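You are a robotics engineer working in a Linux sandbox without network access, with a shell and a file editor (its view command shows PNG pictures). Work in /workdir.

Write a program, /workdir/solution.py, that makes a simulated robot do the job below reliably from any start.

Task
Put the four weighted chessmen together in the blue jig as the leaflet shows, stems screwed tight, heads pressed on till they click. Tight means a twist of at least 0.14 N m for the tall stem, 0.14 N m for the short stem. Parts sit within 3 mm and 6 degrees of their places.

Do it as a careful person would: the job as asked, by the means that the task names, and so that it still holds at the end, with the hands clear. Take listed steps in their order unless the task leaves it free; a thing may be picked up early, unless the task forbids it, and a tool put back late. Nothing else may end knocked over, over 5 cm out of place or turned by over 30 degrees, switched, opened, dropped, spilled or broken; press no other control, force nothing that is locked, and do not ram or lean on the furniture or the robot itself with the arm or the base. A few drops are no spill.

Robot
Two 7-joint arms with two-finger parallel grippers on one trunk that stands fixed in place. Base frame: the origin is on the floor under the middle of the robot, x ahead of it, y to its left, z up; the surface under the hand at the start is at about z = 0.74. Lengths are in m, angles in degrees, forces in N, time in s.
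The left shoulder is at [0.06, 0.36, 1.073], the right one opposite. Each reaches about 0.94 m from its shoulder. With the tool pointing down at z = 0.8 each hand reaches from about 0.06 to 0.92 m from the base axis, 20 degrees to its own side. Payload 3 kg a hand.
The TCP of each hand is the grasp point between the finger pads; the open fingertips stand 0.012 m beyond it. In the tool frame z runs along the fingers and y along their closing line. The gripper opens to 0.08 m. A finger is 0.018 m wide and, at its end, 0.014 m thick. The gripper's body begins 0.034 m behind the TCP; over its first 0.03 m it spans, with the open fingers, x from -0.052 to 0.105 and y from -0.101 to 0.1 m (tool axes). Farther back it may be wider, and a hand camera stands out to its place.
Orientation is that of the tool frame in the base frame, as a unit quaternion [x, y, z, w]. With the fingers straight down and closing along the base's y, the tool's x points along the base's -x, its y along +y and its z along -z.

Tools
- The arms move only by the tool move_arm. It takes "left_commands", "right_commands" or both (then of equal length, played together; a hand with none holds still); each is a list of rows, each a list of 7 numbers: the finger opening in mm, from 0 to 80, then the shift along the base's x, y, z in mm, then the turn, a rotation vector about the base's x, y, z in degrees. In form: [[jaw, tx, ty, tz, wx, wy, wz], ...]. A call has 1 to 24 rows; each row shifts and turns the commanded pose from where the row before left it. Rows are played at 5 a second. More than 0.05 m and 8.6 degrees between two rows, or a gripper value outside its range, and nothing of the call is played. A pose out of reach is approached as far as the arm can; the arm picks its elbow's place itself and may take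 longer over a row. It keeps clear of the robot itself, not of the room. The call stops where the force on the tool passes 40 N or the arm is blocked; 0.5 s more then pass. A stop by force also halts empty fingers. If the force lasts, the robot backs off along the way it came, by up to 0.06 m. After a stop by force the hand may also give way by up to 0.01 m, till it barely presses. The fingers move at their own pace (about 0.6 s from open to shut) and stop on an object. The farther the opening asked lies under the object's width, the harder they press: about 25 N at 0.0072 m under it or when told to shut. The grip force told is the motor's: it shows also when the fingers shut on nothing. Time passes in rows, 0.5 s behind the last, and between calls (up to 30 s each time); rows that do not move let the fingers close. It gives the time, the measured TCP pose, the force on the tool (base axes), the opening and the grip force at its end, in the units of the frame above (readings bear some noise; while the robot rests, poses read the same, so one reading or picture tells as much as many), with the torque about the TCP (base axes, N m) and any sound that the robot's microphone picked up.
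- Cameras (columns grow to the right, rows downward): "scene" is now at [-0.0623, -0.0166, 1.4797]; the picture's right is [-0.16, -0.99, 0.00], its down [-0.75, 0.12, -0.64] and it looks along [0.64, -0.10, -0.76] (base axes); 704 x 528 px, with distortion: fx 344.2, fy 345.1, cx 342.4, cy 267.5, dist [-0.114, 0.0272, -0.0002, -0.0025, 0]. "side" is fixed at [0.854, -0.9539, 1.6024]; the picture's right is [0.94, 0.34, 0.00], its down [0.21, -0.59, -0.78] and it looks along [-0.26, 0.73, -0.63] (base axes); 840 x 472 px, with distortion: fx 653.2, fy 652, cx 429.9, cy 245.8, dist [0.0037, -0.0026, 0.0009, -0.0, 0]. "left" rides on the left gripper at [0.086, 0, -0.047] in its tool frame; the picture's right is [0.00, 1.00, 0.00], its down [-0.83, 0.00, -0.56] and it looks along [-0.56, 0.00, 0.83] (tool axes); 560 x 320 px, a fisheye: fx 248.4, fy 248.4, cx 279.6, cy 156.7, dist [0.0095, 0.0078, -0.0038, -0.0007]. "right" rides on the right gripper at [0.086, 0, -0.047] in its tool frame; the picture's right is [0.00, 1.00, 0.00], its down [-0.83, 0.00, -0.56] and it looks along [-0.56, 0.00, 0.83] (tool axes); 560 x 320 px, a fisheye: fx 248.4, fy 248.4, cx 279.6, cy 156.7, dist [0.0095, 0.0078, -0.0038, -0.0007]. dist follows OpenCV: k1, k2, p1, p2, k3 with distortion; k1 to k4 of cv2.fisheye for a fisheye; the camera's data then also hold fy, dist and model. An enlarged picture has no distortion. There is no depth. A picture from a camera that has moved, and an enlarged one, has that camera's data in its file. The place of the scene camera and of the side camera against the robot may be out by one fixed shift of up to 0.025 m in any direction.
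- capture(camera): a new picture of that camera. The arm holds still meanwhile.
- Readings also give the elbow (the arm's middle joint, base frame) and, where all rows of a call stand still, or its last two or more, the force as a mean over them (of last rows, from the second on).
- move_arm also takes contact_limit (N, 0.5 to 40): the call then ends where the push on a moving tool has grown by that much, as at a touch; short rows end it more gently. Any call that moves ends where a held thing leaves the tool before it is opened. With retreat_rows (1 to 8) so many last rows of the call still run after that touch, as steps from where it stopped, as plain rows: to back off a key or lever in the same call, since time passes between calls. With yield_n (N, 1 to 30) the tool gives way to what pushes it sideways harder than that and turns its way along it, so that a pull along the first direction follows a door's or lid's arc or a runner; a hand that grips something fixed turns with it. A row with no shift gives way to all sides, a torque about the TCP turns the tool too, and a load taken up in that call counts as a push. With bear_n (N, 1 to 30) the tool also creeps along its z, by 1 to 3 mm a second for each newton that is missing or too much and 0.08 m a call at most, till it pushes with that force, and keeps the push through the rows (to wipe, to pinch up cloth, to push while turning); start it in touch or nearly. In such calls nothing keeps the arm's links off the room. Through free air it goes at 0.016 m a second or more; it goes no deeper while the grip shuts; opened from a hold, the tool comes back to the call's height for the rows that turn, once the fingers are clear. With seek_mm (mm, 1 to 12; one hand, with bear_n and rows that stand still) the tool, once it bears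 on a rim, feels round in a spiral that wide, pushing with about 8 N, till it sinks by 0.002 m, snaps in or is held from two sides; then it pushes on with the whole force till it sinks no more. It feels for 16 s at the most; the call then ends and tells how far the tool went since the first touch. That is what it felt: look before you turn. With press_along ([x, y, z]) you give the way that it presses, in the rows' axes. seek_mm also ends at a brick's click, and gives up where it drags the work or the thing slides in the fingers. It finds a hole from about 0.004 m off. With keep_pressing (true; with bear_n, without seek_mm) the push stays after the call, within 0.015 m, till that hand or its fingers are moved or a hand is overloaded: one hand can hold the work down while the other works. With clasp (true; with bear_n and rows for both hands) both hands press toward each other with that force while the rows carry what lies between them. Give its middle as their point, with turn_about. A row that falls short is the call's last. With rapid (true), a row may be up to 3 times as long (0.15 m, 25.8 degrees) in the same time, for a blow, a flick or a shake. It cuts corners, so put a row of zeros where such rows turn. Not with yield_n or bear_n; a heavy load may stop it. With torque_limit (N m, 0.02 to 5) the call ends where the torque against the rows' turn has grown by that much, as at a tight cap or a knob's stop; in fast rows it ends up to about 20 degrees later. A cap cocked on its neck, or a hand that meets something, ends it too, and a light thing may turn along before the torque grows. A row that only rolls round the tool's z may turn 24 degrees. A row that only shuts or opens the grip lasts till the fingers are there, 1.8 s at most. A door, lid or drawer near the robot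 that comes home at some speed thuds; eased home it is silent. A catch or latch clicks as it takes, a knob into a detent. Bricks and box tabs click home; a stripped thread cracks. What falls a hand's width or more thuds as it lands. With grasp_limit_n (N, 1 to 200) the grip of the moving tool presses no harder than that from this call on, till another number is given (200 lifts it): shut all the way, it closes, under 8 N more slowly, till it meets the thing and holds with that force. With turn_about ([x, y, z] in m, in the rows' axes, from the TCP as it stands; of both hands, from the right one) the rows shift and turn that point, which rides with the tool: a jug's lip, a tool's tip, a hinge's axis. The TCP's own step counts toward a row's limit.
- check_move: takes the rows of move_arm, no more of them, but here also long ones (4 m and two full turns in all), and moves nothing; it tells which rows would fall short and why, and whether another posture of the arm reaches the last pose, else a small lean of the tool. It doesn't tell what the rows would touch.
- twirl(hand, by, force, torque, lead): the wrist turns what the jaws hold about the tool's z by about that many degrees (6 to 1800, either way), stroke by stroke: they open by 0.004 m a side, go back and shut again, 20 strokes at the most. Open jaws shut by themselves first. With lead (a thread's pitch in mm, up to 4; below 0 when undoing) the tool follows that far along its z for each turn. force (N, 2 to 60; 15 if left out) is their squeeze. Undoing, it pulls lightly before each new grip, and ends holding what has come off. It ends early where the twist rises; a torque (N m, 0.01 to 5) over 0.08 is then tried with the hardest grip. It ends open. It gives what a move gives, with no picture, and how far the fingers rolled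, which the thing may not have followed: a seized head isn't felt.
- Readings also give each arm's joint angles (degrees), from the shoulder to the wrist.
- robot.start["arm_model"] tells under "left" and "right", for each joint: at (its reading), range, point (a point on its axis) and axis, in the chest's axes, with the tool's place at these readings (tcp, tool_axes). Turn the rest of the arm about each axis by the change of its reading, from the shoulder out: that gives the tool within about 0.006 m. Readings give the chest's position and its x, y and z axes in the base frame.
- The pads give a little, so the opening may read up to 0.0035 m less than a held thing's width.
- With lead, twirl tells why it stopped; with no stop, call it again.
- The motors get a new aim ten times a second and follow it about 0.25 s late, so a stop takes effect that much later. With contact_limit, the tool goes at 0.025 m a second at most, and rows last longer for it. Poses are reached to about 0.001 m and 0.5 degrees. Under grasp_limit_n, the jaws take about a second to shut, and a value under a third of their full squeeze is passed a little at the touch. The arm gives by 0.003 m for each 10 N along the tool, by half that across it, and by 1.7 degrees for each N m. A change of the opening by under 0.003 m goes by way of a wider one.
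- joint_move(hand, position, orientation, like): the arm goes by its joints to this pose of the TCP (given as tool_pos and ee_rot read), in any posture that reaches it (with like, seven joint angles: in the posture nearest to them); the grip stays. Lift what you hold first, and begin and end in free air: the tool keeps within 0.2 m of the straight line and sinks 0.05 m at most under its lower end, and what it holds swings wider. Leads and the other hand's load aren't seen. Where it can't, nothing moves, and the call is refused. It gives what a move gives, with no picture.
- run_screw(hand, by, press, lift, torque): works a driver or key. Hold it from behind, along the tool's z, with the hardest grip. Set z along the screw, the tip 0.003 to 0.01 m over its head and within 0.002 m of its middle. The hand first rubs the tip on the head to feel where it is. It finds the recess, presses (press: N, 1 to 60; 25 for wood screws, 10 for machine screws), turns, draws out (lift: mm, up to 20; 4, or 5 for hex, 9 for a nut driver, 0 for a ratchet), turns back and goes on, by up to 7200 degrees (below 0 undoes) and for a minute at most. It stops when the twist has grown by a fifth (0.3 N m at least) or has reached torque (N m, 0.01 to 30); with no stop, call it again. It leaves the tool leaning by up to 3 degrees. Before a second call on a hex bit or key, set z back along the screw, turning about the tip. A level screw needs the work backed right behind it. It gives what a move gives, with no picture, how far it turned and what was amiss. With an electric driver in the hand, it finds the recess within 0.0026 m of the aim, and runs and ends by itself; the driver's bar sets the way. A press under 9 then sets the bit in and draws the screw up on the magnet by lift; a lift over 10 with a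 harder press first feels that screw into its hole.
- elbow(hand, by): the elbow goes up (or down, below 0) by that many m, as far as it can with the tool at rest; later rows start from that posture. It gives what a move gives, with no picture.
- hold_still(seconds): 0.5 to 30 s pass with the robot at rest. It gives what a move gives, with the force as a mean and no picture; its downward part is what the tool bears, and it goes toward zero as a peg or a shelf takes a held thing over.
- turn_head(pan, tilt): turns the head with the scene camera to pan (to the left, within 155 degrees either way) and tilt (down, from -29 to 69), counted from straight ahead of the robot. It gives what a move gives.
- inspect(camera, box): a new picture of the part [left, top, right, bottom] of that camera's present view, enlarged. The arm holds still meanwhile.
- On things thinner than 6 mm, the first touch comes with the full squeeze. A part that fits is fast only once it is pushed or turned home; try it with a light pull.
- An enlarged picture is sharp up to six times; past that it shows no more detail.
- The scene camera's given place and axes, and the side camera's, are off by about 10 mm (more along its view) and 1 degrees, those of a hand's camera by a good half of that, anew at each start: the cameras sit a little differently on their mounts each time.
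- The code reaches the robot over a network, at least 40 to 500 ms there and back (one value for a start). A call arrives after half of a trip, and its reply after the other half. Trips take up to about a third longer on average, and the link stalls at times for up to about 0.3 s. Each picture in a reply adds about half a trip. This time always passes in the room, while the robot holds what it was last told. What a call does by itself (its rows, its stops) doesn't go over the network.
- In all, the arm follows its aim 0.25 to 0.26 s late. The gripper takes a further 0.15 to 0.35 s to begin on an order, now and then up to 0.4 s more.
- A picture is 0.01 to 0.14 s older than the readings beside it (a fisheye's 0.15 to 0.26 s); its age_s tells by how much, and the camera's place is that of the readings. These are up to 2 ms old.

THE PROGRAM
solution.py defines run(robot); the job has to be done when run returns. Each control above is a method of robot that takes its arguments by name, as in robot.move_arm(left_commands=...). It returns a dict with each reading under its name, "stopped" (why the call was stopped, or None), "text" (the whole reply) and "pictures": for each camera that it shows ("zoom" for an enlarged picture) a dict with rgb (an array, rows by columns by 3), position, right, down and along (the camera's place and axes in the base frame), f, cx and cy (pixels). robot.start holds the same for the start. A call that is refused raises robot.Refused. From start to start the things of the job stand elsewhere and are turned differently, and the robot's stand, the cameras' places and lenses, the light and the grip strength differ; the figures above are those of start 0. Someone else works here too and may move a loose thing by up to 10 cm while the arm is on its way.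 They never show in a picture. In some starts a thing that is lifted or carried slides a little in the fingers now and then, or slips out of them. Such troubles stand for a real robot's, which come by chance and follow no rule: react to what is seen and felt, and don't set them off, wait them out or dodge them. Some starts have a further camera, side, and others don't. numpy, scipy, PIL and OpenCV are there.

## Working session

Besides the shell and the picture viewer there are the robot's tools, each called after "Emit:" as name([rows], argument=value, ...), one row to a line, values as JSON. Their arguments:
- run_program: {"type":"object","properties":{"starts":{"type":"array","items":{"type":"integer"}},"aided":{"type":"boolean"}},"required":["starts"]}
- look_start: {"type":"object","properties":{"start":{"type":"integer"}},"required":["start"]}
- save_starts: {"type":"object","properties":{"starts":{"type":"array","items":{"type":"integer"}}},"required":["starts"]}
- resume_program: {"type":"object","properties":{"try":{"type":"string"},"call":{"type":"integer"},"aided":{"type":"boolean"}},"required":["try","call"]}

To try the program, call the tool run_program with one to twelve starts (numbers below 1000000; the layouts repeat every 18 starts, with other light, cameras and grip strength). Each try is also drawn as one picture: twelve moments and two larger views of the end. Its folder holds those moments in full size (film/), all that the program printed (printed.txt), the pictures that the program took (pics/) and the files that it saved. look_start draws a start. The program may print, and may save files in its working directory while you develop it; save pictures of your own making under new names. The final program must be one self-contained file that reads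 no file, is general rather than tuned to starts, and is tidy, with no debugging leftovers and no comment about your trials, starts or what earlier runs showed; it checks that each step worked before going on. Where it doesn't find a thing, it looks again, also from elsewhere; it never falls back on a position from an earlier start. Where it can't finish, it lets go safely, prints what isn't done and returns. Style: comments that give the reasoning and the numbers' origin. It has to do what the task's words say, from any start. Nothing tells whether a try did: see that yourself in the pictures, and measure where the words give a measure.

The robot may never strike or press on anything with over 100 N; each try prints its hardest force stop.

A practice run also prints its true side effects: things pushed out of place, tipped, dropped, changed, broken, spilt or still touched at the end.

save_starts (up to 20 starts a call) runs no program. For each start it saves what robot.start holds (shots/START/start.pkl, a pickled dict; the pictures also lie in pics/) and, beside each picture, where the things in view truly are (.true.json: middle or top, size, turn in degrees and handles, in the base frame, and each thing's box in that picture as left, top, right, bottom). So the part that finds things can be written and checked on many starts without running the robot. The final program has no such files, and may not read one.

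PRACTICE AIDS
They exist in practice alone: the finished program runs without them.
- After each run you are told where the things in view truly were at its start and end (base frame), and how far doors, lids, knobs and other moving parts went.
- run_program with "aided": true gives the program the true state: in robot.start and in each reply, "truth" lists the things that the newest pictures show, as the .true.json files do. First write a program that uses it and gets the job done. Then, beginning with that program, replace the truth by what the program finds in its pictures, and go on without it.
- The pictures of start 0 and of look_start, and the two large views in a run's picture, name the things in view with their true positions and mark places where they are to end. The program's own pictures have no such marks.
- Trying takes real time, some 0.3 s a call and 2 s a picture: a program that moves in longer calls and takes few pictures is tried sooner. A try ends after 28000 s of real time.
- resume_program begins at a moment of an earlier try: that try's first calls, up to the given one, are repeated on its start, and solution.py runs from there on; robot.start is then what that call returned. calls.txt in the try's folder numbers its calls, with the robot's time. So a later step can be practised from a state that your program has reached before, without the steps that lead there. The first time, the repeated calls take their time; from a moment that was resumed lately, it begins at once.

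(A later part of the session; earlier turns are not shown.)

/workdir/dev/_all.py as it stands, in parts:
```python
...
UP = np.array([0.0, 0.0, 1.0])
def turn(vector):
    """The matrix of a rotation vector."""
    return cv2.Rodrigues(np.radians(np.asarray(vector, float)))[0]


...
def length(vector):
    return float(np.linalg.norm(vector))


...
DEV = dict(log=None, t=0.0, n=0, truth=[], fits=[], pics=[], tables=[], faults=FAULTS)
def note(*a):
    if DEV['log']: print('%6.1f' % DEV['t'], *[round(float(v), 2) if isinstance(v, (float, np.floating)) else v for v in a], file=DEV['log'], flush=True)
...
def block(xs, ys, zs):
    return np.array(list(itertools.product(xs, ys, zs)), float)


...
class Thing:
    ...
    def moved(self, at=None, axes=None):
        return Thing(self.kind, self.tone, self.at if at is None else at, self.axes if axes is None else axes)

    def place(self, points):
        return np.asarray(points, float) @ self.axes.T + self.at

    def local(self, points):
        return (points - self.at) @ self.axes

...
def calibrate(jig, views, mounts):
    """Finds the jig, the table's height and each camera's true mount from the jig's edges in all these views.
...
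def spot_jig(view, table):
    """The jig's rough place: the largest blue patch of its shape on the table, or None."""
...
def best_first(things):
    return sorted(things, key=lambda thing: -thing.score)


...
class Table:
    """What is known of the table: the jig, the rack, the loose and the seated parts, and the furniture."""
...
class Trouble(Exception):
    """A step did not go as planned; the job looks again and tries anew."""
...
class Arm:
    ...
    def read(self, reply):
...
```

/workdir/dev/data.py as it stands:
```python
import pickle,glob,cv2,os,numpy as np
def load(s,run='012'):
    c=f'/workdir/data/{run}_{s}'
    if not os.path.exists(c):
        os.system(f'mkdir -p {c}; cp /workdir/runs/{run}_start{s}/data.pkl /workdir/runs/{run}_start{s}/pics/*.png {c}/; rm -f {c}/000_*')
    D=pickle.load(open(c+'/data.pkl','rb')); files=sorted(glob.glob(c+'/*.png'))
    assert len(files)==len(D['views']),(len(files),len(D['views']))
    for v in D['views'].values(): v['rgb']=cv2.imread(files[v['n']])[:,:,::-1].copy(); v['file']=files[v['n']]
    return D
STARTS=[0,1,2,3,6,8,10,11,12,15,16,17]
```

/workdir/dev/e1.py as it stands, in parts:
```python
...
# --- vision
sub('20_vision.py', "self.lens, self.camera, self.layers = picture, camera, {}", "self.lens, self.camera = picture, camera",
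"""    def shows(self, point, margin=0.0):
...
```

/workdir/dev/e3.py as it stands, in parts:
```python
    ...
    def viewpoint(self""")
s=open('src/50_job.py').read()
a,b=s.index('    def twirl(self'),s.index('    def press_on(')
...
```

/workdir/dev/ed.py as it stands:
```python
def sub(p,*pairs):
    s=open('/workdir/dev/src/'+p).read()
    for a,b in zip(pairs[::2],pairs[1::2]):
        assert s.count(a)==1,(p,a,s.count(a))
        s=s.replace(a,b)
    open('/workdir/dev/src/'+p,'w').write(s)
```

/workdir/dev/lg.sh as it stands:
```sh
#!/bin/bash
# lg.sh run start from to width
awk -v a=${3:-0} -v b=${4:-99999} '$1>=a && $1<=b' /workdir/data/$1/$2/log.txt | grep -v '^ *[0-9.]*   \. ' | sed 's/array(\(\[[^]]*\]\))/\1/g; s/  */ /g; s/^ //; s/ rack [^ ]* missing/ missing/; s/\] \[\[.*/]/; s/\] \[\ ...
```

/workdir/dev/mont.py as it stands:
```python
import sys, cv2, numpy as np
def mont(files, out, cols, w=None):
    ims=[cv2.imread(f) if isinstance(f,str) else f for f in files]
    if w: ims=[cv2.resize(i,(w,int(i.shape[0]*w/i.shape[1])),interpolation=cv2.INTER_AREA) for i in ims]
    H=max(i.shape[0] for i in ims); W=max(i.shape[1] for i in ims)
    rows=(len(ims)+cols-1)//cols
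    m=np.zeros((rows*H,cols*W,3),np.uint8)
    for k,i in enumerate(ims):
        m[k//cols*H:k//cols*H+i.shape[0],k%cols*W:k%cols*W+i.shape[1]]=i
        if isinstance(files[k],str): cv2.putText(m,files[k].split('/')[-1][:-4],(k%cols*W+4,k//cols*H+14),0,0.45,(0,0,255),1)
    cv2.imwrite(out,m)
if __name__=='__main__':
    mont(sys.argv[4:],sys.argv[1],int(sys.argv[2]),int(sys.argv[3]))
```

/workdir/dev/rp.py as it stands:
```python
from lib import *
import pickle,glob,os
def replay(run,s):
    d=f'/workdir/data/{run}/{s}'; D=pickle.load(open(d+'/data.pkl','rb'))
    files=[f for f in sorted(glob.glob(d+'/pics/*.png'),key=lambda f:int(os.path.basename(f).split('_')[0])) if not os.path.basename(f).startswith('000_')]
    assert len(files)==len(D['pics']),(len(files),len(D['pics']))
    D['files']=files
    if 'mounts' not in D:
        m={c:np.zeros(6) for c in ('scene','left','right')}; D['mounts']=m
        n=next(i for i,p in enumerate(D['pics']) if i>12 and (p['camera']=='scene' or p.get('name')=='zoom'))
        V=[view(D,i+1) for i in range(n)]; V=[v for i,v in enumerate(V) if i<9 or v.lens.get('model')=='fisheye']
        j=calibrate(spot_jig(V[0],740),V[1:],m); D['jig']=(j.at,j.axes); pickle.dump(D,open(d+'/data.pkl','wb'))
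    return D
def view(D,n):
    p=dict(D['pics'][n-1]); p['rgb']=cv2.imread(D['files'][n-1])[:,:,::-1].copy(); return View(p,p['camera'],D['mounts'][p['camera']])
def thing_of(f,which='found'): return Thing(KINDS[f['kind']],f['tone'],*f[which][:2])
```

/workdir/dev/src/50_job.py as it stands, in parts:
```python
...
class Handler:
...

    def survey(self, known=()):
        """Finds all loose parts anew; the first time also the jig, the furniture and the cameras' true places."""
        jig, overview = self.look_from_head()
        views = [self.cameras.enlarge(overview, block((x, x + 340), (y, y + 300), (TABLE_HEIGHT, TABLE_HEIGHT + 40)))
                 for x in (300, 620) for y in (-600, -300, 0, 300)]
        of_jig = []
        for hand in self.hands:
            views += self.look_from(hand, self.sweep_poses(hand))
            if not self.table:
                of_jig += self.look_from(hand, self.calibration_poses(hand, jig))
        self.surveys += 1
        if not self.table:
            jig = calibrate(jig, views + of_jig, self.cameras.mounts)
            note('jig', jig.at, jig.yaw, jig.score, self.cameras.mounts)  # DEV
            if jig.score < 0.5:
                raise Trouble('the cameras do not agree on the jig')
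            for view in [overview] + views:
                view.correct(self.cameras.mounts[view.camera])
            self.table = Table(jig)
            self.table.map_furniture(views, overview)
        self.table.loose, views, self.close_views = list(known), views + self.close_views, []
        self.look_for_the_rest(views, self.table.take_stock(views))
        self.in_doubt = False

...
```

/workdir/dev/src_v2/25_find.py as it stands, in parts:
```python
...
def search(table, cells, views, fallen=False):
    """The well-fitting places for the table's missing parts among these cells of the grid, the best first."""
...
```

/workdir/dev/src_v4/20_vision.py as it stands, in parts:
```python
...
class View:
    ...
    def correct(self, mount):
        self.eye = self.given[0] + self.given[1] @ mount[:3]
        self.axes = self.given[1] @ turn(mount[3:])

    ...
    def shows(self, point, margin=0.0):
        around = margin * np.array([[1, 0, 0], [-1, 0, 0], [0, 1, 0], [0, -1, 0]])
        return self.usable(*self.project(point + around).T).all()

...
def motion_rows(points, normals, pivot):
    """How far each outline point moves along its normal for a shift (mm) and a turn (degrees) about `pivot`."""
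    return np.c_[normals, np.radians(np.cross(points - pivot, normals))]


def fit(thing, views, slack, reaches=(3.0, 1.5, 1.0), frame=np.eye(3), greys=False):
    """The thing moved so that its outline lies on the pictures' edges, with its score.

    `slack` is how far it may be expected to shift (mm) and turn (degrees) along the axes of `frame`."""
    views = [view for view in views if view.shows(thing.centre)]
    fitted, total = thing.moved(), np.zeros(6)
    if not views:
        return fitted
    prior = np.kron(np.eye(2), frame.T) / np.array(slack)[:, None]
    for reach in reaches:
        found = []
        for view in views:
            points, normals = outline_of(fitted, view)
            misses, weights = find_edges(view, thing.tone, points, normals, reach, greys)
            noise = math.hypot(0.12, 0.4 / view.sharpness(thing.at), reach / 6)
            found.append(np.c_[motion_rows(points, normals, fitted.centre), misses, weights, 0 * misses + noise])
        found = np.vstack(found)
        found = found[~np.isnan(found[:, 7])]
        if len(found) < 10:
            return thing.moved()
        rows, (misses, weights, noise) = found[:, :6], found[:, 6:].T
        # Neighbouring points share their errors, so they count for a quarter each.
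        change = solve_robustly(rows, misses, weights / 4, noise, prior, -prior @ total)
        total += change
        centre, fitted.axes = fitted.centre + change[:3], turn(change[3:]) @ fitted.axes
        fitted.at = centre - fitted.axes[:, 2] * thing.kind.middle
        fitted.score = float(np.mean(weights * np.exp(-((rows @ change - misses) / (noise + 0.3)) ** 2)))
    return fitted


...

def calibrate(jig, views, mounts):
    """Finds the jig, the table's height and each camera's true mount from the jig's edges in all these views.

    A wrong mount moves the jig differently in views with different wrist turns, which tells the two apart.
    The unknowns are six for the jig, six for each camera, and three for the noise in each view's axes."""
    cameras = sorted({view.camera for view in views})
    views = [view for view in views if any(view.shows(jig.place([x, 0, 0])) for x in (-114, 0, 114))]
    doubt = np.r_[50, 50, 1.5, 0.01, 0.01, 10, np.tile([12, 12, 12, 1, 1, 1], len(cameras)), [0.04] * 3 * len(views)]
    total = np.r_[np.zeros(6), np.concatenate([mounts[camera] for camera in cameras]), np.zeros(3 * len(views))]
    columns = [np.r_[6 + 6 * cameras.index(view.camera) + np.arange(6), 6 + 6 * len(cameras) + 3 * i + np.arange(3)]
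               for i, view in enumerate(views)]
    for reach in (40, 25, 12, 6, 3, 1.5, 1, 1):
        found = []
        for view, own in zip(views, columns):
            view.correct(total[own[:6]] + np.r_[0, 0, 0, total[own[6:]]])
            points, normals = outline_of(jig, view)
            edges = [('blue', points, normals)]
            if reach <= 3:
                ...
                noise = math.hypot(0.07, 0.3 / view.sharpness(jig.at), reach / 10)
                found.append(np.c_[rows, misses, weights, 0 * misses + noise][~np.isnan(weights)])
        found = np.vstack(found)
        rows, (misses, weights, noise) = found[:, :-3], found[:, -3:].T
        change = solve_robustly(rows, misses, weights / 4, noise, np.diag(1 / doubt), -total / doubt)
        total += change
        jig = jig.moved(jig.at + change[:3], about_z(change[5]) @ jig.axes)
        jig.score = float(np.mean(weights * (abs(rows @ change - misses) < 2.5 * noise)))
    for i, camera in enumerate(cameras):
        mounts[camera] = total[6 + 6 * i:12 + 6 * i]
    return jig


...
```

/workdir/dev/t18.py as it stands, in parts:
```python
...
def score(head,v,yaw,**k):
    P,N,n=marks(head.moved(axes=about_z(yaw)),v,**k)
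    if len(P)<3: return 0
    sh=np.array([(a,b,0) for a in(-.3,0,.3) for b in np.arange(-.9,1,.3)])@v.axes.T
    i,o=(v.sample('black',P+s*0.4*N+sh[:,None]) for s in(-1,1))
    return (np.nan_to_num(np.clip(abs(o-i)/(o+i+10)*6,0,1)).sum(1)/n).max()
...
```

View /tmp/m.png

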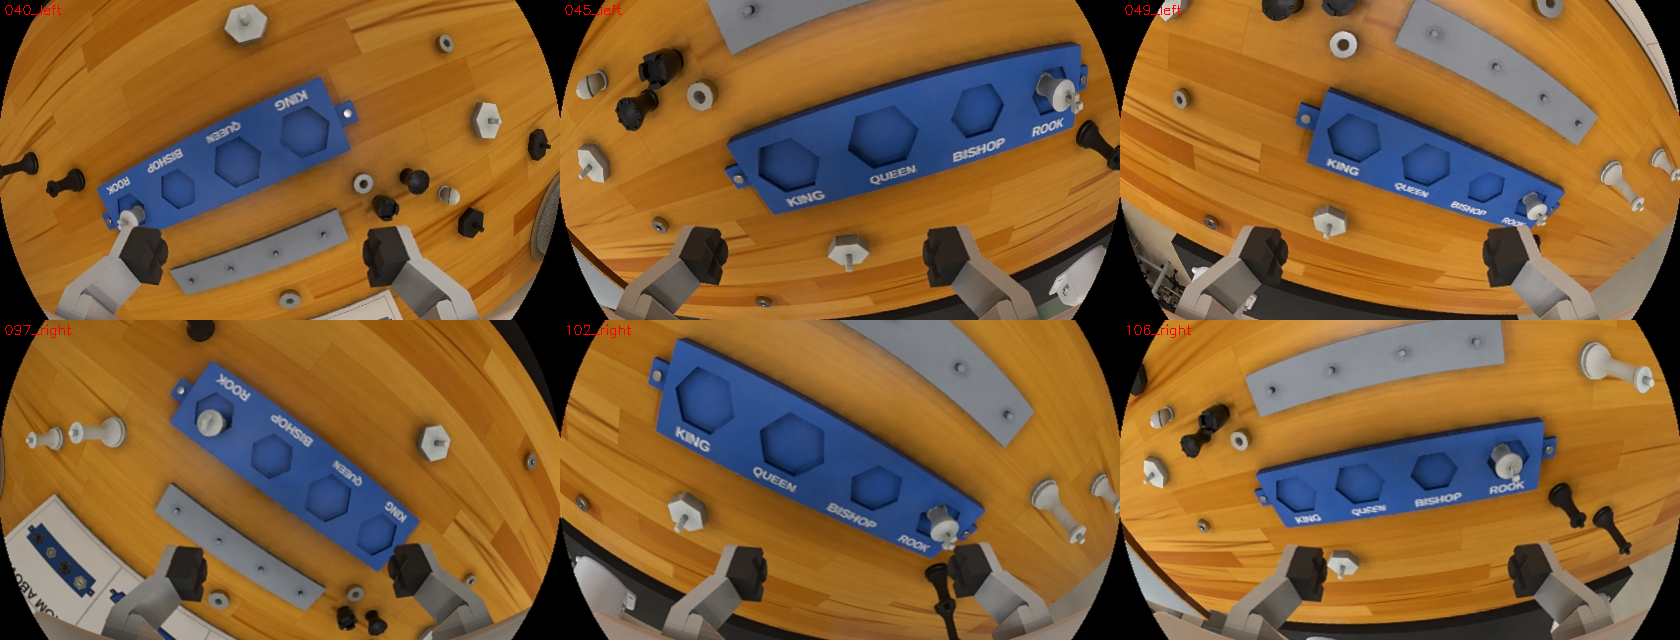

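```bash
cd /workdir/dev; cat lib.py | head -30; cat > t42.py <<'EOF'
from rp import *
import sys,time
def first(run,s):
    D=replay(run,s)
    n=next(i for i,p in enumerate(D['pics']) if i>12 and (p['camera']=='scene' or p.get('model')!='fisheye'))
    return D,n
def views(D,n,m):
    D['mounts']=m
    return [view(D,i+1) for i in range(n)]
for arg in sys.argv[1:]:
    run,s=arg.split('/'); D,n=first(run,int(s)); true=D['jig'][0]
    out=[]
    for sh in (0,-30,-20,-10,10,20,30):
        m={c:np.zeros(6) for c in ('scene','left','right')}
        V=views(D,n,m); j0=spot_jig(V[0],740); t=time.time()
        j=calibrate(j0.moved(j0.place([sh,0,0])),V[1:],m)
        out.append('%d:%.0f/%.2f'%(sh,j.at[1]-true[1],j.score))
    print(arg,n,'rough err',(j0.at-true).round(),out,'%.1fs'%(time.time()-t),flush=True)
EOF
nproc; OMP_NUM_THREADS=1 python3 t42.py 018/118 018/109 018/110 018/112 018/120 018/124 018/125
```

```text
import glob,sys
src=''.join(open(f).read() for f in sorted(glob.glob('/workdir/dev/src/*.py')))
open('/workdir/dev/_all.py','w').write(src)
sys.path.insert(0,'/workdir/dev')
from _all import *
from data import load,STARTS
from mont import mont
def draw(view,things,scale=1,crop=None,color=(0,255,0)):
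    im=cv2.resize(view.lens['rgb'][:,:,::-1],None,fx=scale,fy=scale,interpolation=cv2.INTER_CUBIC).copy()
    for t in things:
        if not view.shows(t.centre): continue
        for u in (view.project(outline_of(t,view)[0])+0.5)*scale-0.5: cv2.circle(im,(int(round(u[0])),int(round(u[1]))),0 if scale<3 else 1,color,-1)
    if crop is not None:
        c=(view.project(crop[0])*scale).astype(int); h=int(crop[1]*view.sharpness(crop[0])*scale)
        im=cv2.getRectSubPix(im,(2*h,2*h),(float(c[0]),float(c[1])))
    return im
def views_of(D,mounts):
    V={}
    for k,v in D['views'].items():
        cam=k.split('_')[0] if k.startswith(('left','right')) else 'scene'
        V[k]=View(v,cam,mounts[cam])
    return V
KINDS={k.name:k for k in (LARGE_FOOT,SMALL_FOOT,LARGE_WEIGHT,SMALL_WEIGHT,TALL_STEM,SHORT_STEM,KING,QUEEN,BISHOP,ROOK)}
def true_things(T,V=None):
    out=[]
    for t in T:
        k=KINDS[t['name'].replace('steel ','')]
        th=Thing(k,'steel',[t['centre'][0]*1000,t['centre'][1]*1000,t['foot_top_z'][0]*1000],about_z(t['yaw'])); th.true_tilt=t['tilt']
        if k.role!='weight' and V is not None:
            b=np.nanmedian([v.sample('black',th.centre[None])[0] for v in V.values()]); th.tone='white' if b>95 else 'black'
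2
018/118 37 rough err [ 4. 32. -1.] ['0:16/0.43', '-30:0/0.87', '-20:0/0.90', '-10:0/0.90', '10:58/0.37', '20:58/0.34', '30:58/0.34'] 3.0s
018/109 32 rough err [ 29. -28.   0.] ['0:-0/0.92', '-30:-55/0.31', '-20:-25/0.32', '-10:-20/0.39', '10:-0/0.92', '20:0/0.89', '30:0/0.89'] 2.1s
018/110 36 rough err [ -3. -22.  -0.] ['0:0/0.89', '-30:-55/0.29', '-20:-20/0.38', '-10:0/0.89', '10:0/0.89', '20:0/0.84', '30:0/0.84'] 3.3s
018/112 36 rough err [43.  6. -1.] ['0:-0/0.92', '-30:0/0.92', '-20:-0/0.92', '-10:0/0.92', '10:0/0.92', '20:0/0.87', '30:17/0.39'] 3.6s
018/120 34 rough err [42. -2. -1.] ['0:0/0.92', '-30:0/0.89', '-20:0/0.92', '-10:0/0.92', '10:-0/0.92', '20:0/0.92', '30:0/0.89'] 2.3s
018/124 37 rough err [17.  0. -1.] ['0:0/0.89', '-30:0/0.89', '-20:0/0.89', '-10:0/0.89', '10:0/0.89', '20:0/0.86', '30:0/0.86'] 3.5s
018/125 37 rough err [-16.  17.  -2.] ['0:0/0.91', '-30:-0/0.88', '-20:-0/0.91', '-10:-0/0.91', '10:0/0.91', '20:0/0.91', '30:20/0.36'] 2.7s
```

```bash
cd /workdir/dev; python3 - <<'EOF'
from ed import sub
sub('20_vision.py','''def calibrate(jig, views, mounts):
    """Finds the jig, the table's height and each camera's true mount from the jig's edges in all these views.
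''','''def calibrate(jig, views):
    """The jig, on the table's true height, and each camera's true mount, from the jig's edges in all these views.
''','''    total = np.r_[np.zeros(6), np.concatenate([mounts[camera] for camera in cameras]), np.zeros(3 * len(views))]
''','''    total = np.zeros(len(doubt))
''','''    for i, camera in enumerate(cameras):
        mounts[camera] = total[6 + 6 * i:12 + 6 * i]
    return jig
''','''    return jig, dict(zip(cameras, total[6:6 + 6 * len(cameras)].reshape(-1, 6)))
''')
sub('50_job.py','''    def survey(self, known=()):
''','''    def measure_jig(self, rough, views):
        """The head's camera alone may put the jig 45 out. From there the fit can settle on a tab or on the labels,
        where less than half of the edges match, so it is begun from places all round till most of them do."""
        for shift in sorted(block((0, 35, -35), (0, 35, -35), [0]), key=length):
            jig, mounts = calibrate(rough.moved(rough.place(shift)), views)
            note('jig', jig.at, jig.yaw, jig.score, mounts)  # DEV
            if jig.score > 0.65:
                self.cameras.mounts.update(mounts)
                return jig
        raise Trouble('the cameras do not agree on the jig')

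    def survey(self, known=()):
''','''            jig = calibrate(jig, views + of_jig, self.cameras.mounts)
            note('jig', jig.at, jig.yaw, jig.score, self.cameras.mounts)  # DEV
            if jig.score < 0.5:
                raise Trouble('the cameras do not agree on the jig')
            for view in [overview] + views:
                view.correct(self.cameras.mounts[view.camera])
            self.table = Table(jig)
''','''            self.table = Table(self.measure_jig(jig, views + of_jig))
            for view in [overview] + views:
                view.correct(self.cameras.mounts[view.camera])
''')
EOF
cat > t42.py <<'EOF'
from rp import *
import sys,time
for arg in sys.argv[1:]:
    run,s=arg.split('/'); D=replay(run,int(s)); true=D['jig'][0]
    n=next(i for i,p in enumerate(D['pics']) if i>12 and (p['camera']=='scene' or p.get('model')!='fisheye'))
    D['mounts']={c:np.zeros(6) for c in ('scene','left','right')}
    V=[view(D,i+1) for i in range(n)]; j0=spot_jig(V[0],740); out=[]; rng=np.random.default_rng(int(s))
    for k in range(5):
        err=(j0.at-true) if k==0 else np.r_[rng.uniform(-65,65),rng.uniform(-55,55),0]
        rough=j0.moved(true+err); sc=[]
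        for shift in sorted(block((0, 35, -35), (0, 35, -35), [0]), key=length):
            jig,m=calibrate(rough.moved(rough.place(shift)),V[1:]); sc.append(round(jig.score,2))
            if jig.score>0.65: break
        out.append('%s %s err %.1f'%(err[:2].round(),sc,length(jig.at-true)))
    print(arg,*out,sep='\n   ',flush=True)
EOF
(OMP_NUM_THREADS=1 python3 t42.py 018/118 018/109 018/110 018/112 > /tmp/a.txt 2>&1 &  OMP_NUM_THREADS=1 python3 t42.py 018/120 018/124 018/125 018/113 > /tmp/b.txt 2>&1; wait); cat /tmp/a.txt /tmp/b.txt
```

```text
Traceback (most recent call last):
  File "/workdir/dev/t42.py", line 1, in <module>
    from rp import *
  File "/workdir/dev/rp.py", line 1, in <module>
    from lib import *
  File "/workdir/dev/lib.py", line 23, in <module>
    KINDS={k.name:k for k in (LARGE_FOOT,SMALL_FOOT,LARGE_WEIGHT,SMALL_WEIGHT,TALL_STEM,SHORT_STEM,KING,QUEEN,BISHOP,ROOK)}
                              ^^^^^^^^^^
NameError: name 'LARGE_FOOT' is not defined
018/120
   [42. -2.] [0.92] err 0.0
   [ 46. -49.] [0.06, 0.31, 0.06, 0.92] err 0.2
   [-32.  17.] [0.86] err 0.2
   [10.  7.] [0.92] err 0.2
   [  6. -14.] [0.91] err 0.2
018/124
   [17.  0.] [0.89] err 0.0
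   [37. 31.] [0.38, 0.85] err 0.0
   [61. 27.] [0.09, 0.86] err 0.0
   [20. 48.] [0.33, 0.33, 0.06, 0.33, 0.89] err 0.0
   [-42.  10.] [0.86] err 0.1
018/125
   [-16.  17.] [0.91] err 0.0
   [46. -1.] [0.85] err 0.0
   [-14. -35.] [0.88] err 0.0
   [-52.  31.] [0.11, 0.11, 0.91] err 0.1
   [37. 41.] [0.4, 0.39, 0.08, 0.32, 0.85] err 0.0
018/113
   [ 10. -14.] [0.88] err 0.0
   [-56. -38.] [0.06, 0.08, 0.4, 0.1, 0.08, 0.08, 0.88] err 0.1
   [-46.  12.] [0.84] err 0.1
   [-5. 55.] [0.34, 0.33, 0.34, 0.42, 0.85] err 0.1
   [ -0. -36.] [0.85] err 0.1
```

```bash
cd /workdir; awk '$1>=560 && $1<=592' data/018/112/log.txt | sed 's/array(\(\[[^]]*\]\))/\1/g; s/  */ /g' | cut -c1-200; echo; awk '$1>=525 && $1<=552' data/018/125/log.txt | sed 's/array(\(\[[^]]*\]\))/\1/g; s/  */ /g' | cut -c1-200
```

```text
 569.4 . l [ 499.8 -3.2 828.7 -150.1 -0.1] F [0.4 0.9 0.5] Tz -0.02 o 43.2 q [ 29. 122. -93.] 
 570.7 . l [ 500.1 -3.2 828.6 -149.9 -0. ] F [-0.3 -0.1 0.6] Tz 0.01 o 43.2 q [ 29. 122. -93.] 
 570.7 locate steel large weight pic 86 score 0.93 moved [-0.2 -0. -0. ] [ 0. -0. 0.] true-found [ 0.4 0.4 -0.7] yaw 37 tilt 0
 574.0 . l [ 500.2 -1.7 788.5 -149.9 -0. ] F [-0.2 -0.3 0.7] Tz 0.02 o 43.2 q [ 26. 120. -90.] 
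 575.0 . l [ 499.1 -2.5 788.5 -149.9 -0.1] F [-0.6 0.4 -0.3] Tz 0.01 o 43.2 q [ 26. 121. -90.] 
 575.9 . l [ 499.1 -2.4 788.6 -149.9 -0. ] F [-0.4 0.7 0.3] Tz -0.02 o 43.2 q [ 26. 121. -90.] 
 576.9 . l [ 499.1 -2.4 788.6 -149.9 -0.1] F [ 0.6 -0.5 0.8] Tz -0.03 o 43.2 q [ 26. 121. -90.] 
 577.9 . l [ 500.2 -2.6 788.5 -149.9 -0. ] F [-0.2 -0.2 0.7] Tz -0.01 o 43.2 q [ 26. 120. -90.] 
 578.9 . l [ 499.2 -2.6 788.8 -149.9 -0.1] F [-0.4 0.5 -0.3] Tz 0.0 o 43.2 q [ 26. 121. -90.] 
 579.9 . l [ 499.2 -2.6 788.7 -149.9 -0. ] F [ 0.5 0.3 -0.1] Tz 0.01 o 43.2 q [ 26. 121. -90.] 
 580.9 . l [ 499.2 -2.6 788.7 -149.9 -0. ] F [ 0.2 -0.4 -0.2] Tz 0.01 o 43.2 q [ 26. 121. -90.] 
 581.9 . l [ 499.2 -2.6 788.7 -149.9 -0. ] F [ 0.9 0.5 -0.4] Tz 0.02 o 43.2 q [ 26. 121. -90.] 
 584.1 . l [ 499. -1.6 756.6 -149.9 -0.1] F [-0.7 -0.1 0.3] Tz 0.02 o 43.2 q [ 23. 119. -89.] 
 585.1 . l [ 499.9 -2.5 754.4 -149.9 -0. ] F [-0.5 -0.2 0.3] Tz 0.0 o 43.2 q [ 23. 119. -88.] 
 586.6 . l [ 500. -2.5 754.5 -149.9 -0. ] F [-0.5 -0.4 -0.1] Tz 0.01 o 0.0 q [ 23. 119. -88.] 
 586.6 gripped steel large weight width 28.0 opening 0.0
 588.0 . l [ 500. -2.5 754.5 -149.9 -0. ] F [-0.3 -0.6 0.3] Tz -0.04 o 42.7 q [ 23. 119. -88.] 
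 588.0 TROUBLE ('queen', 1) the fingers did not find the steel large weight
 589.3 . l [ 500. -2.5 754.5 -149.9 -0. ] F [-0.6 0.4 0.5] Tz 0.02 o 42.7 q [ 23. 119. -88.] 
 590.3 . l [ 500. -2.5 754.5 -149.9 -0. ] F [-0.7 -0.4 0.3] Tz -0.01 o 42.7 q [ 23. 119. -88.] 

 531.2 . l [845.9 351.9 830.9 -60. -0.3] F [ 0.9 -0.2 0.8] Tz 0.04 o 42.7 q [ -0. 54. -59.] 
 532.4 . l [846.3 353.2 830.4 -59.7 -0.4] F [-0.5 0.8 -0.3] Tz -0.01 o 42.7 q [ -0. 54. -59.] 
 532.4 locate steel large weight pic 91 score 0.91 moved [ 1.8 1. -0. ] [ 0. 0. -0.] true-found [-1.5 0. -1.5] yaw -15 tilt 0
 534.9 . l [846.9 352.3 799.9 -60.1 0.2] F [-0.1 0.2 0.5] Tz 0.0 o 42.7 q [ 0. 52. -60.] 
 535.8 . l [846.9 353.1 799.8 -60.1 0.2] F [ 0. -0.1 0.1] Tz -0.03 o 42.7 q [ 0. 52. -60.] 
 536.7 . l [848.2 353.1 800.2 -60.1 0.2] F [-0.2 0. 0.4] Tz 0.02 o 42.7 q [ 0. 52. -60.] 
 537.5 . l [848.1 353.1 800.2 -60.1 0.2] F [ 0.1 -0.3 0.4] Tz -0.01 o 42.7 q [ 0. 52. -60.] 
 538.4 . l [848.1 352.1 800. -60.1 0.2] F [-0.8 0.8 -0.6] Tz 0.01 o 42.7 q [ 0. 52. -60.] 
 539.3 . l [847. 353.1 799.3 -60.1 0.2] F [1.3 0. 0.4] Tz 0.03 o 42.7 q [ 0. 52. -60.] 
 540.2 . l [847. 353. 799.4 -60.1 0.2] F [-0.3 -0.2 0.1] Tz 0.01 o 42.7 q [ 0. 52. -60.] 
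 541.0 . l [847.1 352.1 800.6 -60.1 0.2] F [ 0. 0.4 -0.2] Tz 0.02 o 42.7 q [ 0. 52. -60.] 
 541.9 . l [848.1 352.9 799.8 -60.1 0.2] F [0.3 0.1 0.4] Tz 0.01 o 42.7 q [ 0. 51. -60.] 
 544.4 . l [848.2 354. 756.1 -60.1 0.2] F [-0.1 0.2 -0.5] Tz 0.0 o 42.7 q [ 0. 47. -60.] 
 545.3 . l [847.5 352.9 756.4 -60.1 0.2] F [-0.7 -0.3 0.2] Tz -0.01 o 42.7 q [ 0. 48. -60.] 
 547.1 . l [847.5 352.9 756.2 -60.1 0.2] F [-0.7 -0.1 -0.6] Tz 0.0 o 0.0 q [ 0. 48. -60.] 
 547.1 gripped steel large weight width 28.0 opening 0.0
 548.5 . l [847.5 352.9 756.3 -60.1 0.2] F [-0.1 0.1 0.1] Tz -0.01 o 42.5 q [ 0. 48. -60.] 
 548.5 TROUBLE ('king', 1) the fingers did not find the steel large weight
 549.7 . l [847.5 352.9 756.3 -60.1 0.2] F [-0.1 -0.4 -0.4] Tz 0.0 o 42.5 q [ 0. 48. -60.] 
 550.6 . l [847.5 352.9 756.3 -60.1 0.2] F [-0.6 1. -0.2] Tz -0.02 o 42.5 q [ 0. 48. -60.] 
```

```bash
cd /workdir; dev/lg.sh 018 112 555 720 170; echo; dev/lg.sh 018 125 520 680 170; echo; dev/lg.sh 018 124 255 1000 190 | head -70
```

```text
570.7 locate steel large weight pic 86 score 0.93 moved [-0.2 -0. -0. ] [ 0. -0. 0.] true-found [ 0.4 0.4 -0.7] yaw 37 tilt 0
586.6 gripped steel large weight width 28.0 opening 0.0
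588.0 TROUBLE ('queen', 1) the fingers did not find the steel large weight
652.6 stock 10 weakest [] missing []
652.6 move steel large weight [474.1 63.6 740.7] right [474.1 63.6 754.7 75. 0. ] None tilt 0.04 cost 0.0 to [594.1 -62.3 762.7] 0.0
680.8 locate steel large weight pic 108 score 0.93 moved [-1. 0.2 -0. ] [-0. 0. 0.] true-found [ 0.9 0.2 -0.7] yaw 37 tilt 0
692.6 gripped steel large weight width 28.0 opening 26.8
698.7 in hand steel large weight pic 110 score 0.77 moved [0. 0. 0.] [0. 0. 0.] true-found [-0.1 -0.5 0. ] yaw 37 tilt 0
705.6 touched at -0.88 [0.6 2. ]
712.2 at home steel large weight pic 112 score 0.99 moved [0.1 0.4 0.2] [-0.1 0. -0. ] true-found [ 0.8 0.9 -0.8] yaw -54 tilt 0
712.2 move steel large weight [515. 282.7 740.7] left [515. 282.7 754.7 285. 0. ] None tilt 0.01 cost 40.0 to [594.1 13.7 762.7] 0.0

522.2 at home steel large weight pic 88 score 0.98 moved [0.5 0.3 0.6] [-0. 0.1 -0. ] true-found [-1.3 -0.5 -2.1] yaw 29 tilt 0
522.2 move steel large weight [845.8 352. 741.5] left [845.8 352. 755.5 300. 0. ] None tilt 0.05 cost 62.81 to [594.7 164.1 763.5] 0.0
532.4 locate steel large weight pic 91 score 0.91 moved [ 1.8 1. -0. ] [ 0. 0. -0.] true-found [-1.5 0. -1.5] yaw -15 tilt 0
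547.1 gripped steel large weight width 28.0 opening 0.0
548.5 TROUBLE ('king', 1) the fingers did not find the steel large weight
606.6 stock 9 weakest [] missing []
606.6 move steel large weight [903.7 294.6 741.5] left [899.5 298.6 758.3 -43.6 26. ] (6.5, -5, 3) tilt 0.06 cost 717.21 to [768. 336. 741.5] 0.0
661.1 locate steel large weight pic 113 score 0.96 moved [2.2 0.6 0. ] [-0.1 -0.1 -0. ] true-found [-1.9 -0.2 -1.6] yaw -15 tilt 0
672.9 gripped steel large weight width 28.0 opening 26.4
678.9 in hand steel large weight pic 115 score 0.62 moved [-0. 0. -1.7] [ 0. -0. -0.] true-found [-0.5 0.7 -2. ] yaw -15 tilt 0

258.0 locate black small foot pic 57 score 0.83 moved [-0.4 0.6 -0. ] [-0. 0. 0.4] true-found [-0.6 0.3 -0.5] yaw 0 tilt 0
273.4 gripped black small foot width 40.0 opening 39.3
280.4 TROUBLE ('rook', 0) the black small foot has slipped out of the fingers
335.7 stock 14 weakest [] missing [('small foot', 'black'), ('queen head', 'black')]
381.5 examined [ 598.8 -264.2] pic 82 3 black small foot [ 595.2 -262.2 768. ] tilt 129 score 0.58 true-found [ 0.6 0.8 -1.3] tilt 130
381.5 stock 15 weakest ['black small foot [ 593. -256. 773.] 129 0.58'] missing [('queen head', 'black')]
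419.0 examined [ 649. -352.] pic 88 3 white tall stem [ 677.4 -363. 770.6] tilt 0 score 0.86 true-found [-0.3 0.9 -1.1] tilt 0
443.2 examined [ 631.8 -268. ] pic 94 3 black small foot [ 595.2 -262.2 768. ] tilt 129 score 0.58 true-found [ 0.6 0.8 -1.3] tilt 130
468.0 examined [ 684. -207.5] pic 100 3 black queen head [ 672.4 -216.9 753.4] tilt 81 score 0.53 true-found [ 0.1 1. -1. ] tilt 81
468.0 stock 16 weakest ['black small foot [ 593. -256. 773.] 129 0.58', 'black queen head [ 691. -218. 750.] 81 0.53'] missing []
468.0 move black small foot [ 593.3 -256.3 773.1] right [ 597.3 -268.5 773.4 107.9 32. ] None tilt 129.33 cost 348.46 to [ 552. -456. 740.5] 0.0
497.5 locate black small foot pic 103 score 0.82 moved [-1. 1.9 -0.6] [1.4 1.1 1.2] true-found [ 1.6 -1.1 -0.7] yaw 11 tilt 130
512.8 gripped black small foot width 46.19 opening 45.0
512.8 TROUBLE ('rook', 0) there is no room to put the black small foot down
578.5 stock 14 weakest [] missing [('small foot', 'black'), ('queen head', 'black')]
619.8 examined [ 536.8 -458.3] pic 130 3 black small foot [ 539.8 -458.1 760.8] tilt 91 score 0.57 true-found [ 0.2 0.7 -0.6] tilt 90
619.8 stock 15 weakest ['black small foot [ 548. -459. 761.] 91 0.57'] missing [('queen head', 'black')]
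659.6 examined [ 686.4 -206. ] pic 136 3 black queen head [ 673. -217.4 753.1] tilt 81 score 0.52 true-found [-0.5 1.5 -0.8] tilt 81
659.6 stock 16 weakest ['black small foot [ 548. -459. 761.] 91 0.57', 'black queen head [ 692. -218. 750.] 81 0.52'] missing []
659.6 move black small foot [ 547.8 -458.5 760.9] right [ 537. -458. 769.1 357.1 0. ] None tilt 90.98 cost 0.0 to [ 552. -456. 740.5] 0.0
685.6 locate black small foot pic 139 score 0.88 moved [ 1.3 0.2 -1.2] [ 1.1 -0.5 0.6] true-found [-1.1 0.4 0.6] yaw -3 tilt 90
698.7 gripped black small foot width 46.19 opening 44.5
704.1 in hand black small foot pic 141 score 0.69 moved [0. 0. 0.] [0. 0. 0.] true-found [-0.8 0.4 0.5] yaw -5 tilt 36
767.3 stock 15 weakest [] missing [('queen head', 'black')]
809.7 examined [ 524. -440.] pic 166 3 black small foot [ 547.3 -453.8 748.5] tilt 0 score 0.73 true-found [-0.3 0.8 -0.5] tilt 0
834.9 examined [ 540. -426.] pic 172 3 black small foot [ 547.3 -453.8 748.5] tilt 0 score 0.73 true-found [-0.3 0.8 -0.5] tilt 0
860.4 examined [ 683.7 -207.3] pic 178 3 black queen head [ 673.1 -217.3 753.1] tilt 81 score 0.50 true-found [-0.5 1.4 -0.8] tilt 81
860.4 stock 16 weakest ['black queen head [ 692. -218. 750.] 81 0.50'] missing []
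860.4 move black small foot [ 547.3 -453.8 740.5] right [ 547.3 -453.8 759.7 0.7 0. ] None tilt 0.09 cost 0.0 to [ 594. -264.3 748.5] 0.0
876.3 locate black small foot pic 181 score 0.0 moved [0. 0. 0.] [0. 0. 0.] true-found [-48.3 -49.2 -0.5] yaw -2 tilt 0
876.3 TROUBLE ('rook', 0) the black small foot is not where it was seen
929.4 stock 15 weakest [] missing [('queen head', 'black')]
976.4 examined [ 683.7 -207.5] pic 206 3 black queen head [ 672.3 -217.1 753.9] tilt 79 score 0.56 true-found [ 0.2 1.3 -1.5] tilt 81
976.4 stock 16 weakest ['black queen head [ 691. -218. 750.] 79 0.56'] missing []
976.4 move black small foot [ 498.4 -503.7 740.5] right [ 498.4 -503.7 759.7 0.1 0. ] None tilt 0.06 cost 0.0 to [ 594. -264.3 748.5] 0.0
990.1 locate black small foot pic 209 score 0.79 moved [ 0.7 0.6 -0.1] [ 0. 0.1 -0.5] true-found [-0. 0.1 -0.5] yaw -1 tilt 0
```

```bash
cd /workdir; for f in data/01[678]/*/log.txt; do python3 - $f <<'EOF'
import sys,re
import numpy as np
L=open(sys.argv[1]).read().split('\n')
for i,l in enumerate(L):
    m=re.search(r'in hand (.*) pic (\d+) score (\S+) moved \[([^\]]*)\] \[([^\]]*)\] true-found \[([^\]]*)\].*tilt (\d+)',l)
    if m:
        d,r,e=[np.array([float(v) for v in m.group(k).split()]) for k in (4,5,6)]
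        t=[re.sub(r'^ *\S+ ','',x)[:28] for x in L[i+1:i+30] if 'touched at' in x or 'sought to' in x][:2]
        if abs(d).max()>0.05 or np.linalg.norm(e)>3: print(sys.argv[1][5:-8],m.group(1),m.group(2),m.group(3),d,r,'err',e,m.group(7),t)
EOF
done | sed 's/  */ /g'; grep -c "in hand" data/01[678]/*/log.txt | awk -F: '{s+=$2} END {print s}'
```

```text
016/11 black small foot 42 0.76 [-1.1 0.8 0.6] [-0. 1.1 0. ] err [ 1.4 -1.2 -0.4] 0 ['touched at 0.1 [0.1 1.2]']
016/11 black short stem 98 0.15 [0. 0. 0.] [0. 0. 0.] err [-12.4 13.2 -15.4] 69 []
016/14 steel large weight 157 0.74 [-2.6 -0. 1.2] [ 0. 0.1 -0. ] err [-2.9 0.3 0.2] 0 ['touched at 17.19 [1.5 0.5]', 'sought to -0.92 [3.7 0.9]']
016/18 black small foot 42 0.66 [-1.4 1. 4.1] [ 0. -0.1 0. ] err [ 0.7 -1.9 -0.5] 1 ['touched at 4.04 [0.1 0.3]', 'sought to -1.25 [0.4 2.1]']
016/18 steel large weight 165 0.82 [-3.4 0.1 0.5] [-0. -0.4 0. ] err [0.8 3.4 0.3] 0 ['touched at 18.43 [0. 0.2]', 'sought to -1.67 [-1.6 -3.4]']
016/18 white tall stem 193 0.6 [0. 1.1 0.6] [ 0. -0. 0.] err [ 1. -0.6 -0.1] 0 ['touched at -0.32 [-0. 0.2]']
016/26 black small foot 78 0.78 [-1.7 -0.7 0.9] [-0. 0.3 -0. ] err [-0.8 -2.1 0.3] 0 ['touched at 4.06 [-0.7 -0.6]', 'sought to -0.87 [0.3 2. ]']
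016/26 steel small weight 106 0.86 [-2.8 -0.1 1.4] [-0. 1. 0.] err [-2.8 -1.5 0.2] 0 ['touched at 18.48 [-0.3 0.6]', 'sought to -1.92 [1.6 0.8]']
016/33 black small foot 48 0.76 [-1.6 0.9 0.5] [-0. 0.6 0. ] err [-0.2 -1.2 -0.5] 0 ['touched at 4.93 [0.1 0.1]', 'sought to -0.09 [1.7 1.9]']
016/33 black short stem 178 0.56 [-0. 0.9 1.1] [ 0. -0. 0.] err [ 1. -0.1 -0.4] 0 ['touched at -0.48 [-0.1 0.5]']
016/7 black small foot 156 0.73 [-2.4 0.4 1.6] [-0. 0.3 0. ] err [-1.1 -1.4 -0.1] 0 ['touched at 4.01 [0.2 0.2]', 'sought to -1.1 [2.3 0.6]']
017/3 white small foot 49 0.8 [ 0. -0.3 5. ] [-0. 0. 0.] err [-0.4 -0.3 -1.1] 1 ['touched at -0.12 [ 0.1 -0.5]']
017/3 steel large weight 525 0.62 [ 0. 0.1 -1.7] [-0. -0. 0.] err [-1.1 -2.7 -1.4] 176 []
017/7 black small foot 94 0.86 [-2.9 0.8 1.2] [0. 0.4 0. ] err [ 3.1 -1.5 0.1] 0 ['touched at 4.09 [0.3 0.8]', 'sought to -0.72 [-2.5 1.3]']
017/7 white small foot 134 0.78 [-1.7 0.9 0.7] [ 0. -0.8 -0. ] err [ 0.5 -1.9 0. ] 0 ['touched at 2.32 [0.4 1.1]', 'sought to -1.07 [0.2 1.5]']
017/9 white small foot 92 0.79 [-1.2 1. 0.9] [ 0. -1.1 0. ] err [ 1. -2.7 -0.2] 0 ['touched at 4.19 [ 1.3 -0.1]', 'sought to -0.59 [-0.4 2.8]']
017/9 black large foot 207 0.7 [0. 0.4 3.2] [ 0. -0. -0.] err [ 0.5 -2. -1.1] 3 ['touched at 5.52 [ 0.7 -0.3]', 'sought to 0.22 [0.5 0.7]']
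018/109 black small foot 42 0.86 [-1.2 -0.9 0.8] [-0. 0.2 -0. ] err [-1.5 -0.7 0.7] 0 ['touched at 4.24 [0.1 0.3]', 'sought to -1.07 [-0.2 1.8]']
018/110 black small foot 46 0.79 [-1. 0.9 1. ] [0. 0.7 0. ] err [-0.8 -1.9 -0.2] 0 ['touched at 4.28 [0.2 0.3]', 'sought to -0.55 [1.5 2.2]']
018/110 white short stem 114 0.5 [-0. 0.9 0.6] [ 0.1 -0. 0. ] err [ 0.2 -1. 0.1] 0 ['touched at 1.3 [0.9 0.6]']
018/112 black small foot 41 0.76 [0. 0.9 0.8] [ 0. -0. 0.] err [ 1.7 1.4 -0. ] 0 ['touched at 4.53 [0.4 0.8]', 'sought to -0.67 [-1.8 -0.4]']
018/113 black small foot 41 0.78 [-1.8 0.9 2.2] [-0. 0.6 0. ] err [ 1.6 -3.3 0.4] 0 ['touched at 3.61 [-0. -0.]', 'sought to -1.49 [-0.1 2.7]']
018/113 steel small weight 69 0.88 [-3.7 -0.1 0.8] [-0. 0.2 0. ] err [-0.9 3.7 0. ] 0 ['touched at 18.67 [0.3 1.1]', 'sought to -1.42 [ 1.6 -3.4]']
018/113 steel small weight 76 0.81 [-3. -0.2 1.4] [-0. 0.1 0. ] err [-1.2 3.7 -0.4] 0 ['touched at 18.58 [-0.6 0.1]', 'sought to -1.13 [ 0.7 -3.1]']
018/113 white tall stem 118 0.57 [0. 0.7 4.5] [ 0. 0. -0.] err [ 0.9 -0. -1. ] 1 ['touched at 0.04 [-0.6 0.2]']
018/113 white tall stem 311 0.12 [0. 0. 0.] [0. 0. 0.] err [-1.5 -1.7 2.6] 44 []
018/120 steel small weight 79 0.88 [-3.5 -0.1 1.2] [-0. 0.1 -0. ] err [ 0.3 4.1 -0. ] 0 ['touched at 18.51 [-0.1 0. ]', 'sought to -1.38 [-0.4 -3.5]']
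018/120 steel large weight 93 0.66 [-0. -0. -2.3] [0. 0. 0.] err [ 0.3 -0.1 -2.3] 0 ['touched at 0.52 [-0.8 -0. ]']
018/124 white large foot 234 0.42 [0. 0. 0.] [0. 0. 0.] err [ 0.5 0.2 -4.8] 1 ['touched at -0.31 [ 0.2 -0.6]']
018/124 white large foot 236 0.91 [-1. 0.3 4.3] [ 0. -0.3 0. ] err [-0.3 1.4 -0.2] 0 ['touched at -0.31 [ 0.2 -0.6]']
018/124 black short stem 273 0.73 [-0. 0.7 2.6] [ 0. -0. -0.] err [ 0.6 0.6 -0.5] 0 ['touched at 2.31 [ 0.9 -0.3]', 'sought to 0.31 [-1.7 -1.3]']
018/124 black tall stem 287 0.78 [-0. 0.9 6.7] [ 0. -0. -0.] err [ 0.9 -0.1 0.4] 0 ['touched at -0.68 [-0.3 0.8]']
018/124 black queen head 338 0.54 [ 0. 0.6 -0.1] [-0. -0. -0.] err [-0.1 0. -0.3] 1 ['touched at -0.12 [1.2 0.6]']
018/124 white king head 347 0.59 [-0. 0.4 -1.5] [-0. -0. 0.] err [-0.2 0. -0.5] 1 ['touched at 0.91 [-1.1 0.3]']
018/125 black small foot 42 0.6 [ 0.3 0.4 -1.8] [-0. 3.7 0. ] err [-0.8 0. -3.3] 0 ['touched at 6.57 [0.2 0.1]', 'sought to 2.56 [-0. 0.8]']
018/125 black small foot 44 0.63 [-4.6 0.3 1.7] [0. 1.6 0. ] err [-0.5 5. -1.6] 3 []
018/125 steel large weight 115 0.62 [-0. 0. -1.7] [ 0. -0. -0.] err [-0.5 0.7 -2. ] 0 []
311
```

```bash
cd /workdir/dev; python3 - <<'EOF'
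from ed import sub
sub('20_vision.py','''def fit(thing, views, slack, reaches=(3.0, 1.5, 1.0), frame=np.eye(3), greys=False):
    """The thing moved so that its outline lies on the pictures' edges, with its score.

    `slack` is how far it may be expected to shift (mm) and turn (degrees) along the axes of `frame`."""
    views = [view for view in views if view.shows(thing.centre)]
    fitted, total = thing.moved(), np.zeros(6)
''','''def fit(thing, views, slack, reaches=(3.0, 1.5, 1.0), frame=np.eye(3), greys=False, pivot=None):
    """The thing moved so that its outline lies on the pictures' edges, with its score.

    `slack` is how far it may be expected to shift (mm) and turn (degrees) along the axes of `frame`. It turns
    about its middle unless a pivot is given."""
    views = [view for view in views if view.shows(thing.centre)]
    fitted, total, pivot = thing.moved(), np.zeros(6), thing.local(thing.centre if pivot is None else pivot)
''','''            found.append(np.c_[motion_rows(points, normals, fitted.centre), misses, weights, 0 * misses + noise])
''','''            found.append(np.c_[motion_rows(points, normals, fitted.place(pivot)), misses, weights, 0 * misses + noise])
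''','''        centre, fitted.axes = fitted.centre + change[:3], turn(change[3:]) @ fitted.axes
        fitted.at = centre - fitted.axes[:, 2] * thing.kind.middle
''','''        pivot_at, fitted.axes = fitted.place(pivot) + change[:3], turn(change[3:]) @ fitted.axes
        fitted.at = pivot_at - fitted.axes @ pivot
''')
EOF
cat > t43.py <<'EOF'
from rp import *
import sys
def old(e,view,at,axes):
    b=e; score=fit(e,[view],[0.5,0.2,0.5,0.3,0.3,0.3],(1,1),axes,greys=True).score
    for slack,margin in (([0.05,0.2,3,0.1,0.1,0.1],0.08),([3,0.2,3,0.1,5,0.1],0.15)):
        fits=[fit(e.moved(e.at-UP*s),[view],slack,(4,2,1,1),axes,greys=True) for s in (0,5)]
        for f in best_first(fits):
            if f.score>max(score+margin,0.5) and length(f.centre-e.centre)<7.5: b,score=f,f.score
    return b,score
def new(e,view,at,axes):
    b=e; score=fit(e,[view],[0.5,0.2,0.5,0.3,0.3,0.3],(1,1),axes,greys=True).score
    for swing,margin in ((0.1,0.08),(5,0.15)):
        fits=[fit(e.moved(e.at-UP*s),[view],[0.05,0.2,3,0.1,swing,0.1],(4,2,1,1),axes,greys=True,pivot=at+3*axes[:,2]) for s in (0,5)]
        for f in best_first(fits):
            if f.score>max(score+margin,0.5) and length(f.centre-e.centre)<7.5: b,score=f,f.score
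    return b,score
n=0
for d in sorted(glob.glob('/workdir/data/01[5678]/*')):
    run,s=d.split('/')[-2:]
    try: D=replay(run,s)
    except Exception as ex: print(d,'skip'); continue
    for f in D['fits']:
        if f['tag']!='in hand' or not f['truth']: continue
        e=thing_of(f,'guess'); v=view(D,f['n']); at,axes=f['tool']; n+=1
        tr=np.array(f['truth']['centre'])*1000; mid=lambda t:t.place(UP*t.kind.height/2)
        R=[m(e,v,at,axes) for m in (old,new)]
        if any(b is not e for b,_ in R) or length(tr-mid(e))>3:
            print(run,s,f['n'],str(e),'true',((tr-mid(e))@axes).round(1),'tilt',f['truth']['tilt'],round(e.tilt),'|',*['%s %.0f %.2f |'%(((mid(b)-mid(e))@axes).round(1),b.tilt,sc) for b,sc in R])
print(n)
EOF
OMP_NUM_THREADS=1 python3 t43.py | sed 's/  */ /g'
```

```text
Traceback (most recent call last):
  File "/workdir/dev/t43.py", line 22, in <module>
    for f in D['fits']:
             ~^^^^^^^^
KeyError: 'fits'
```

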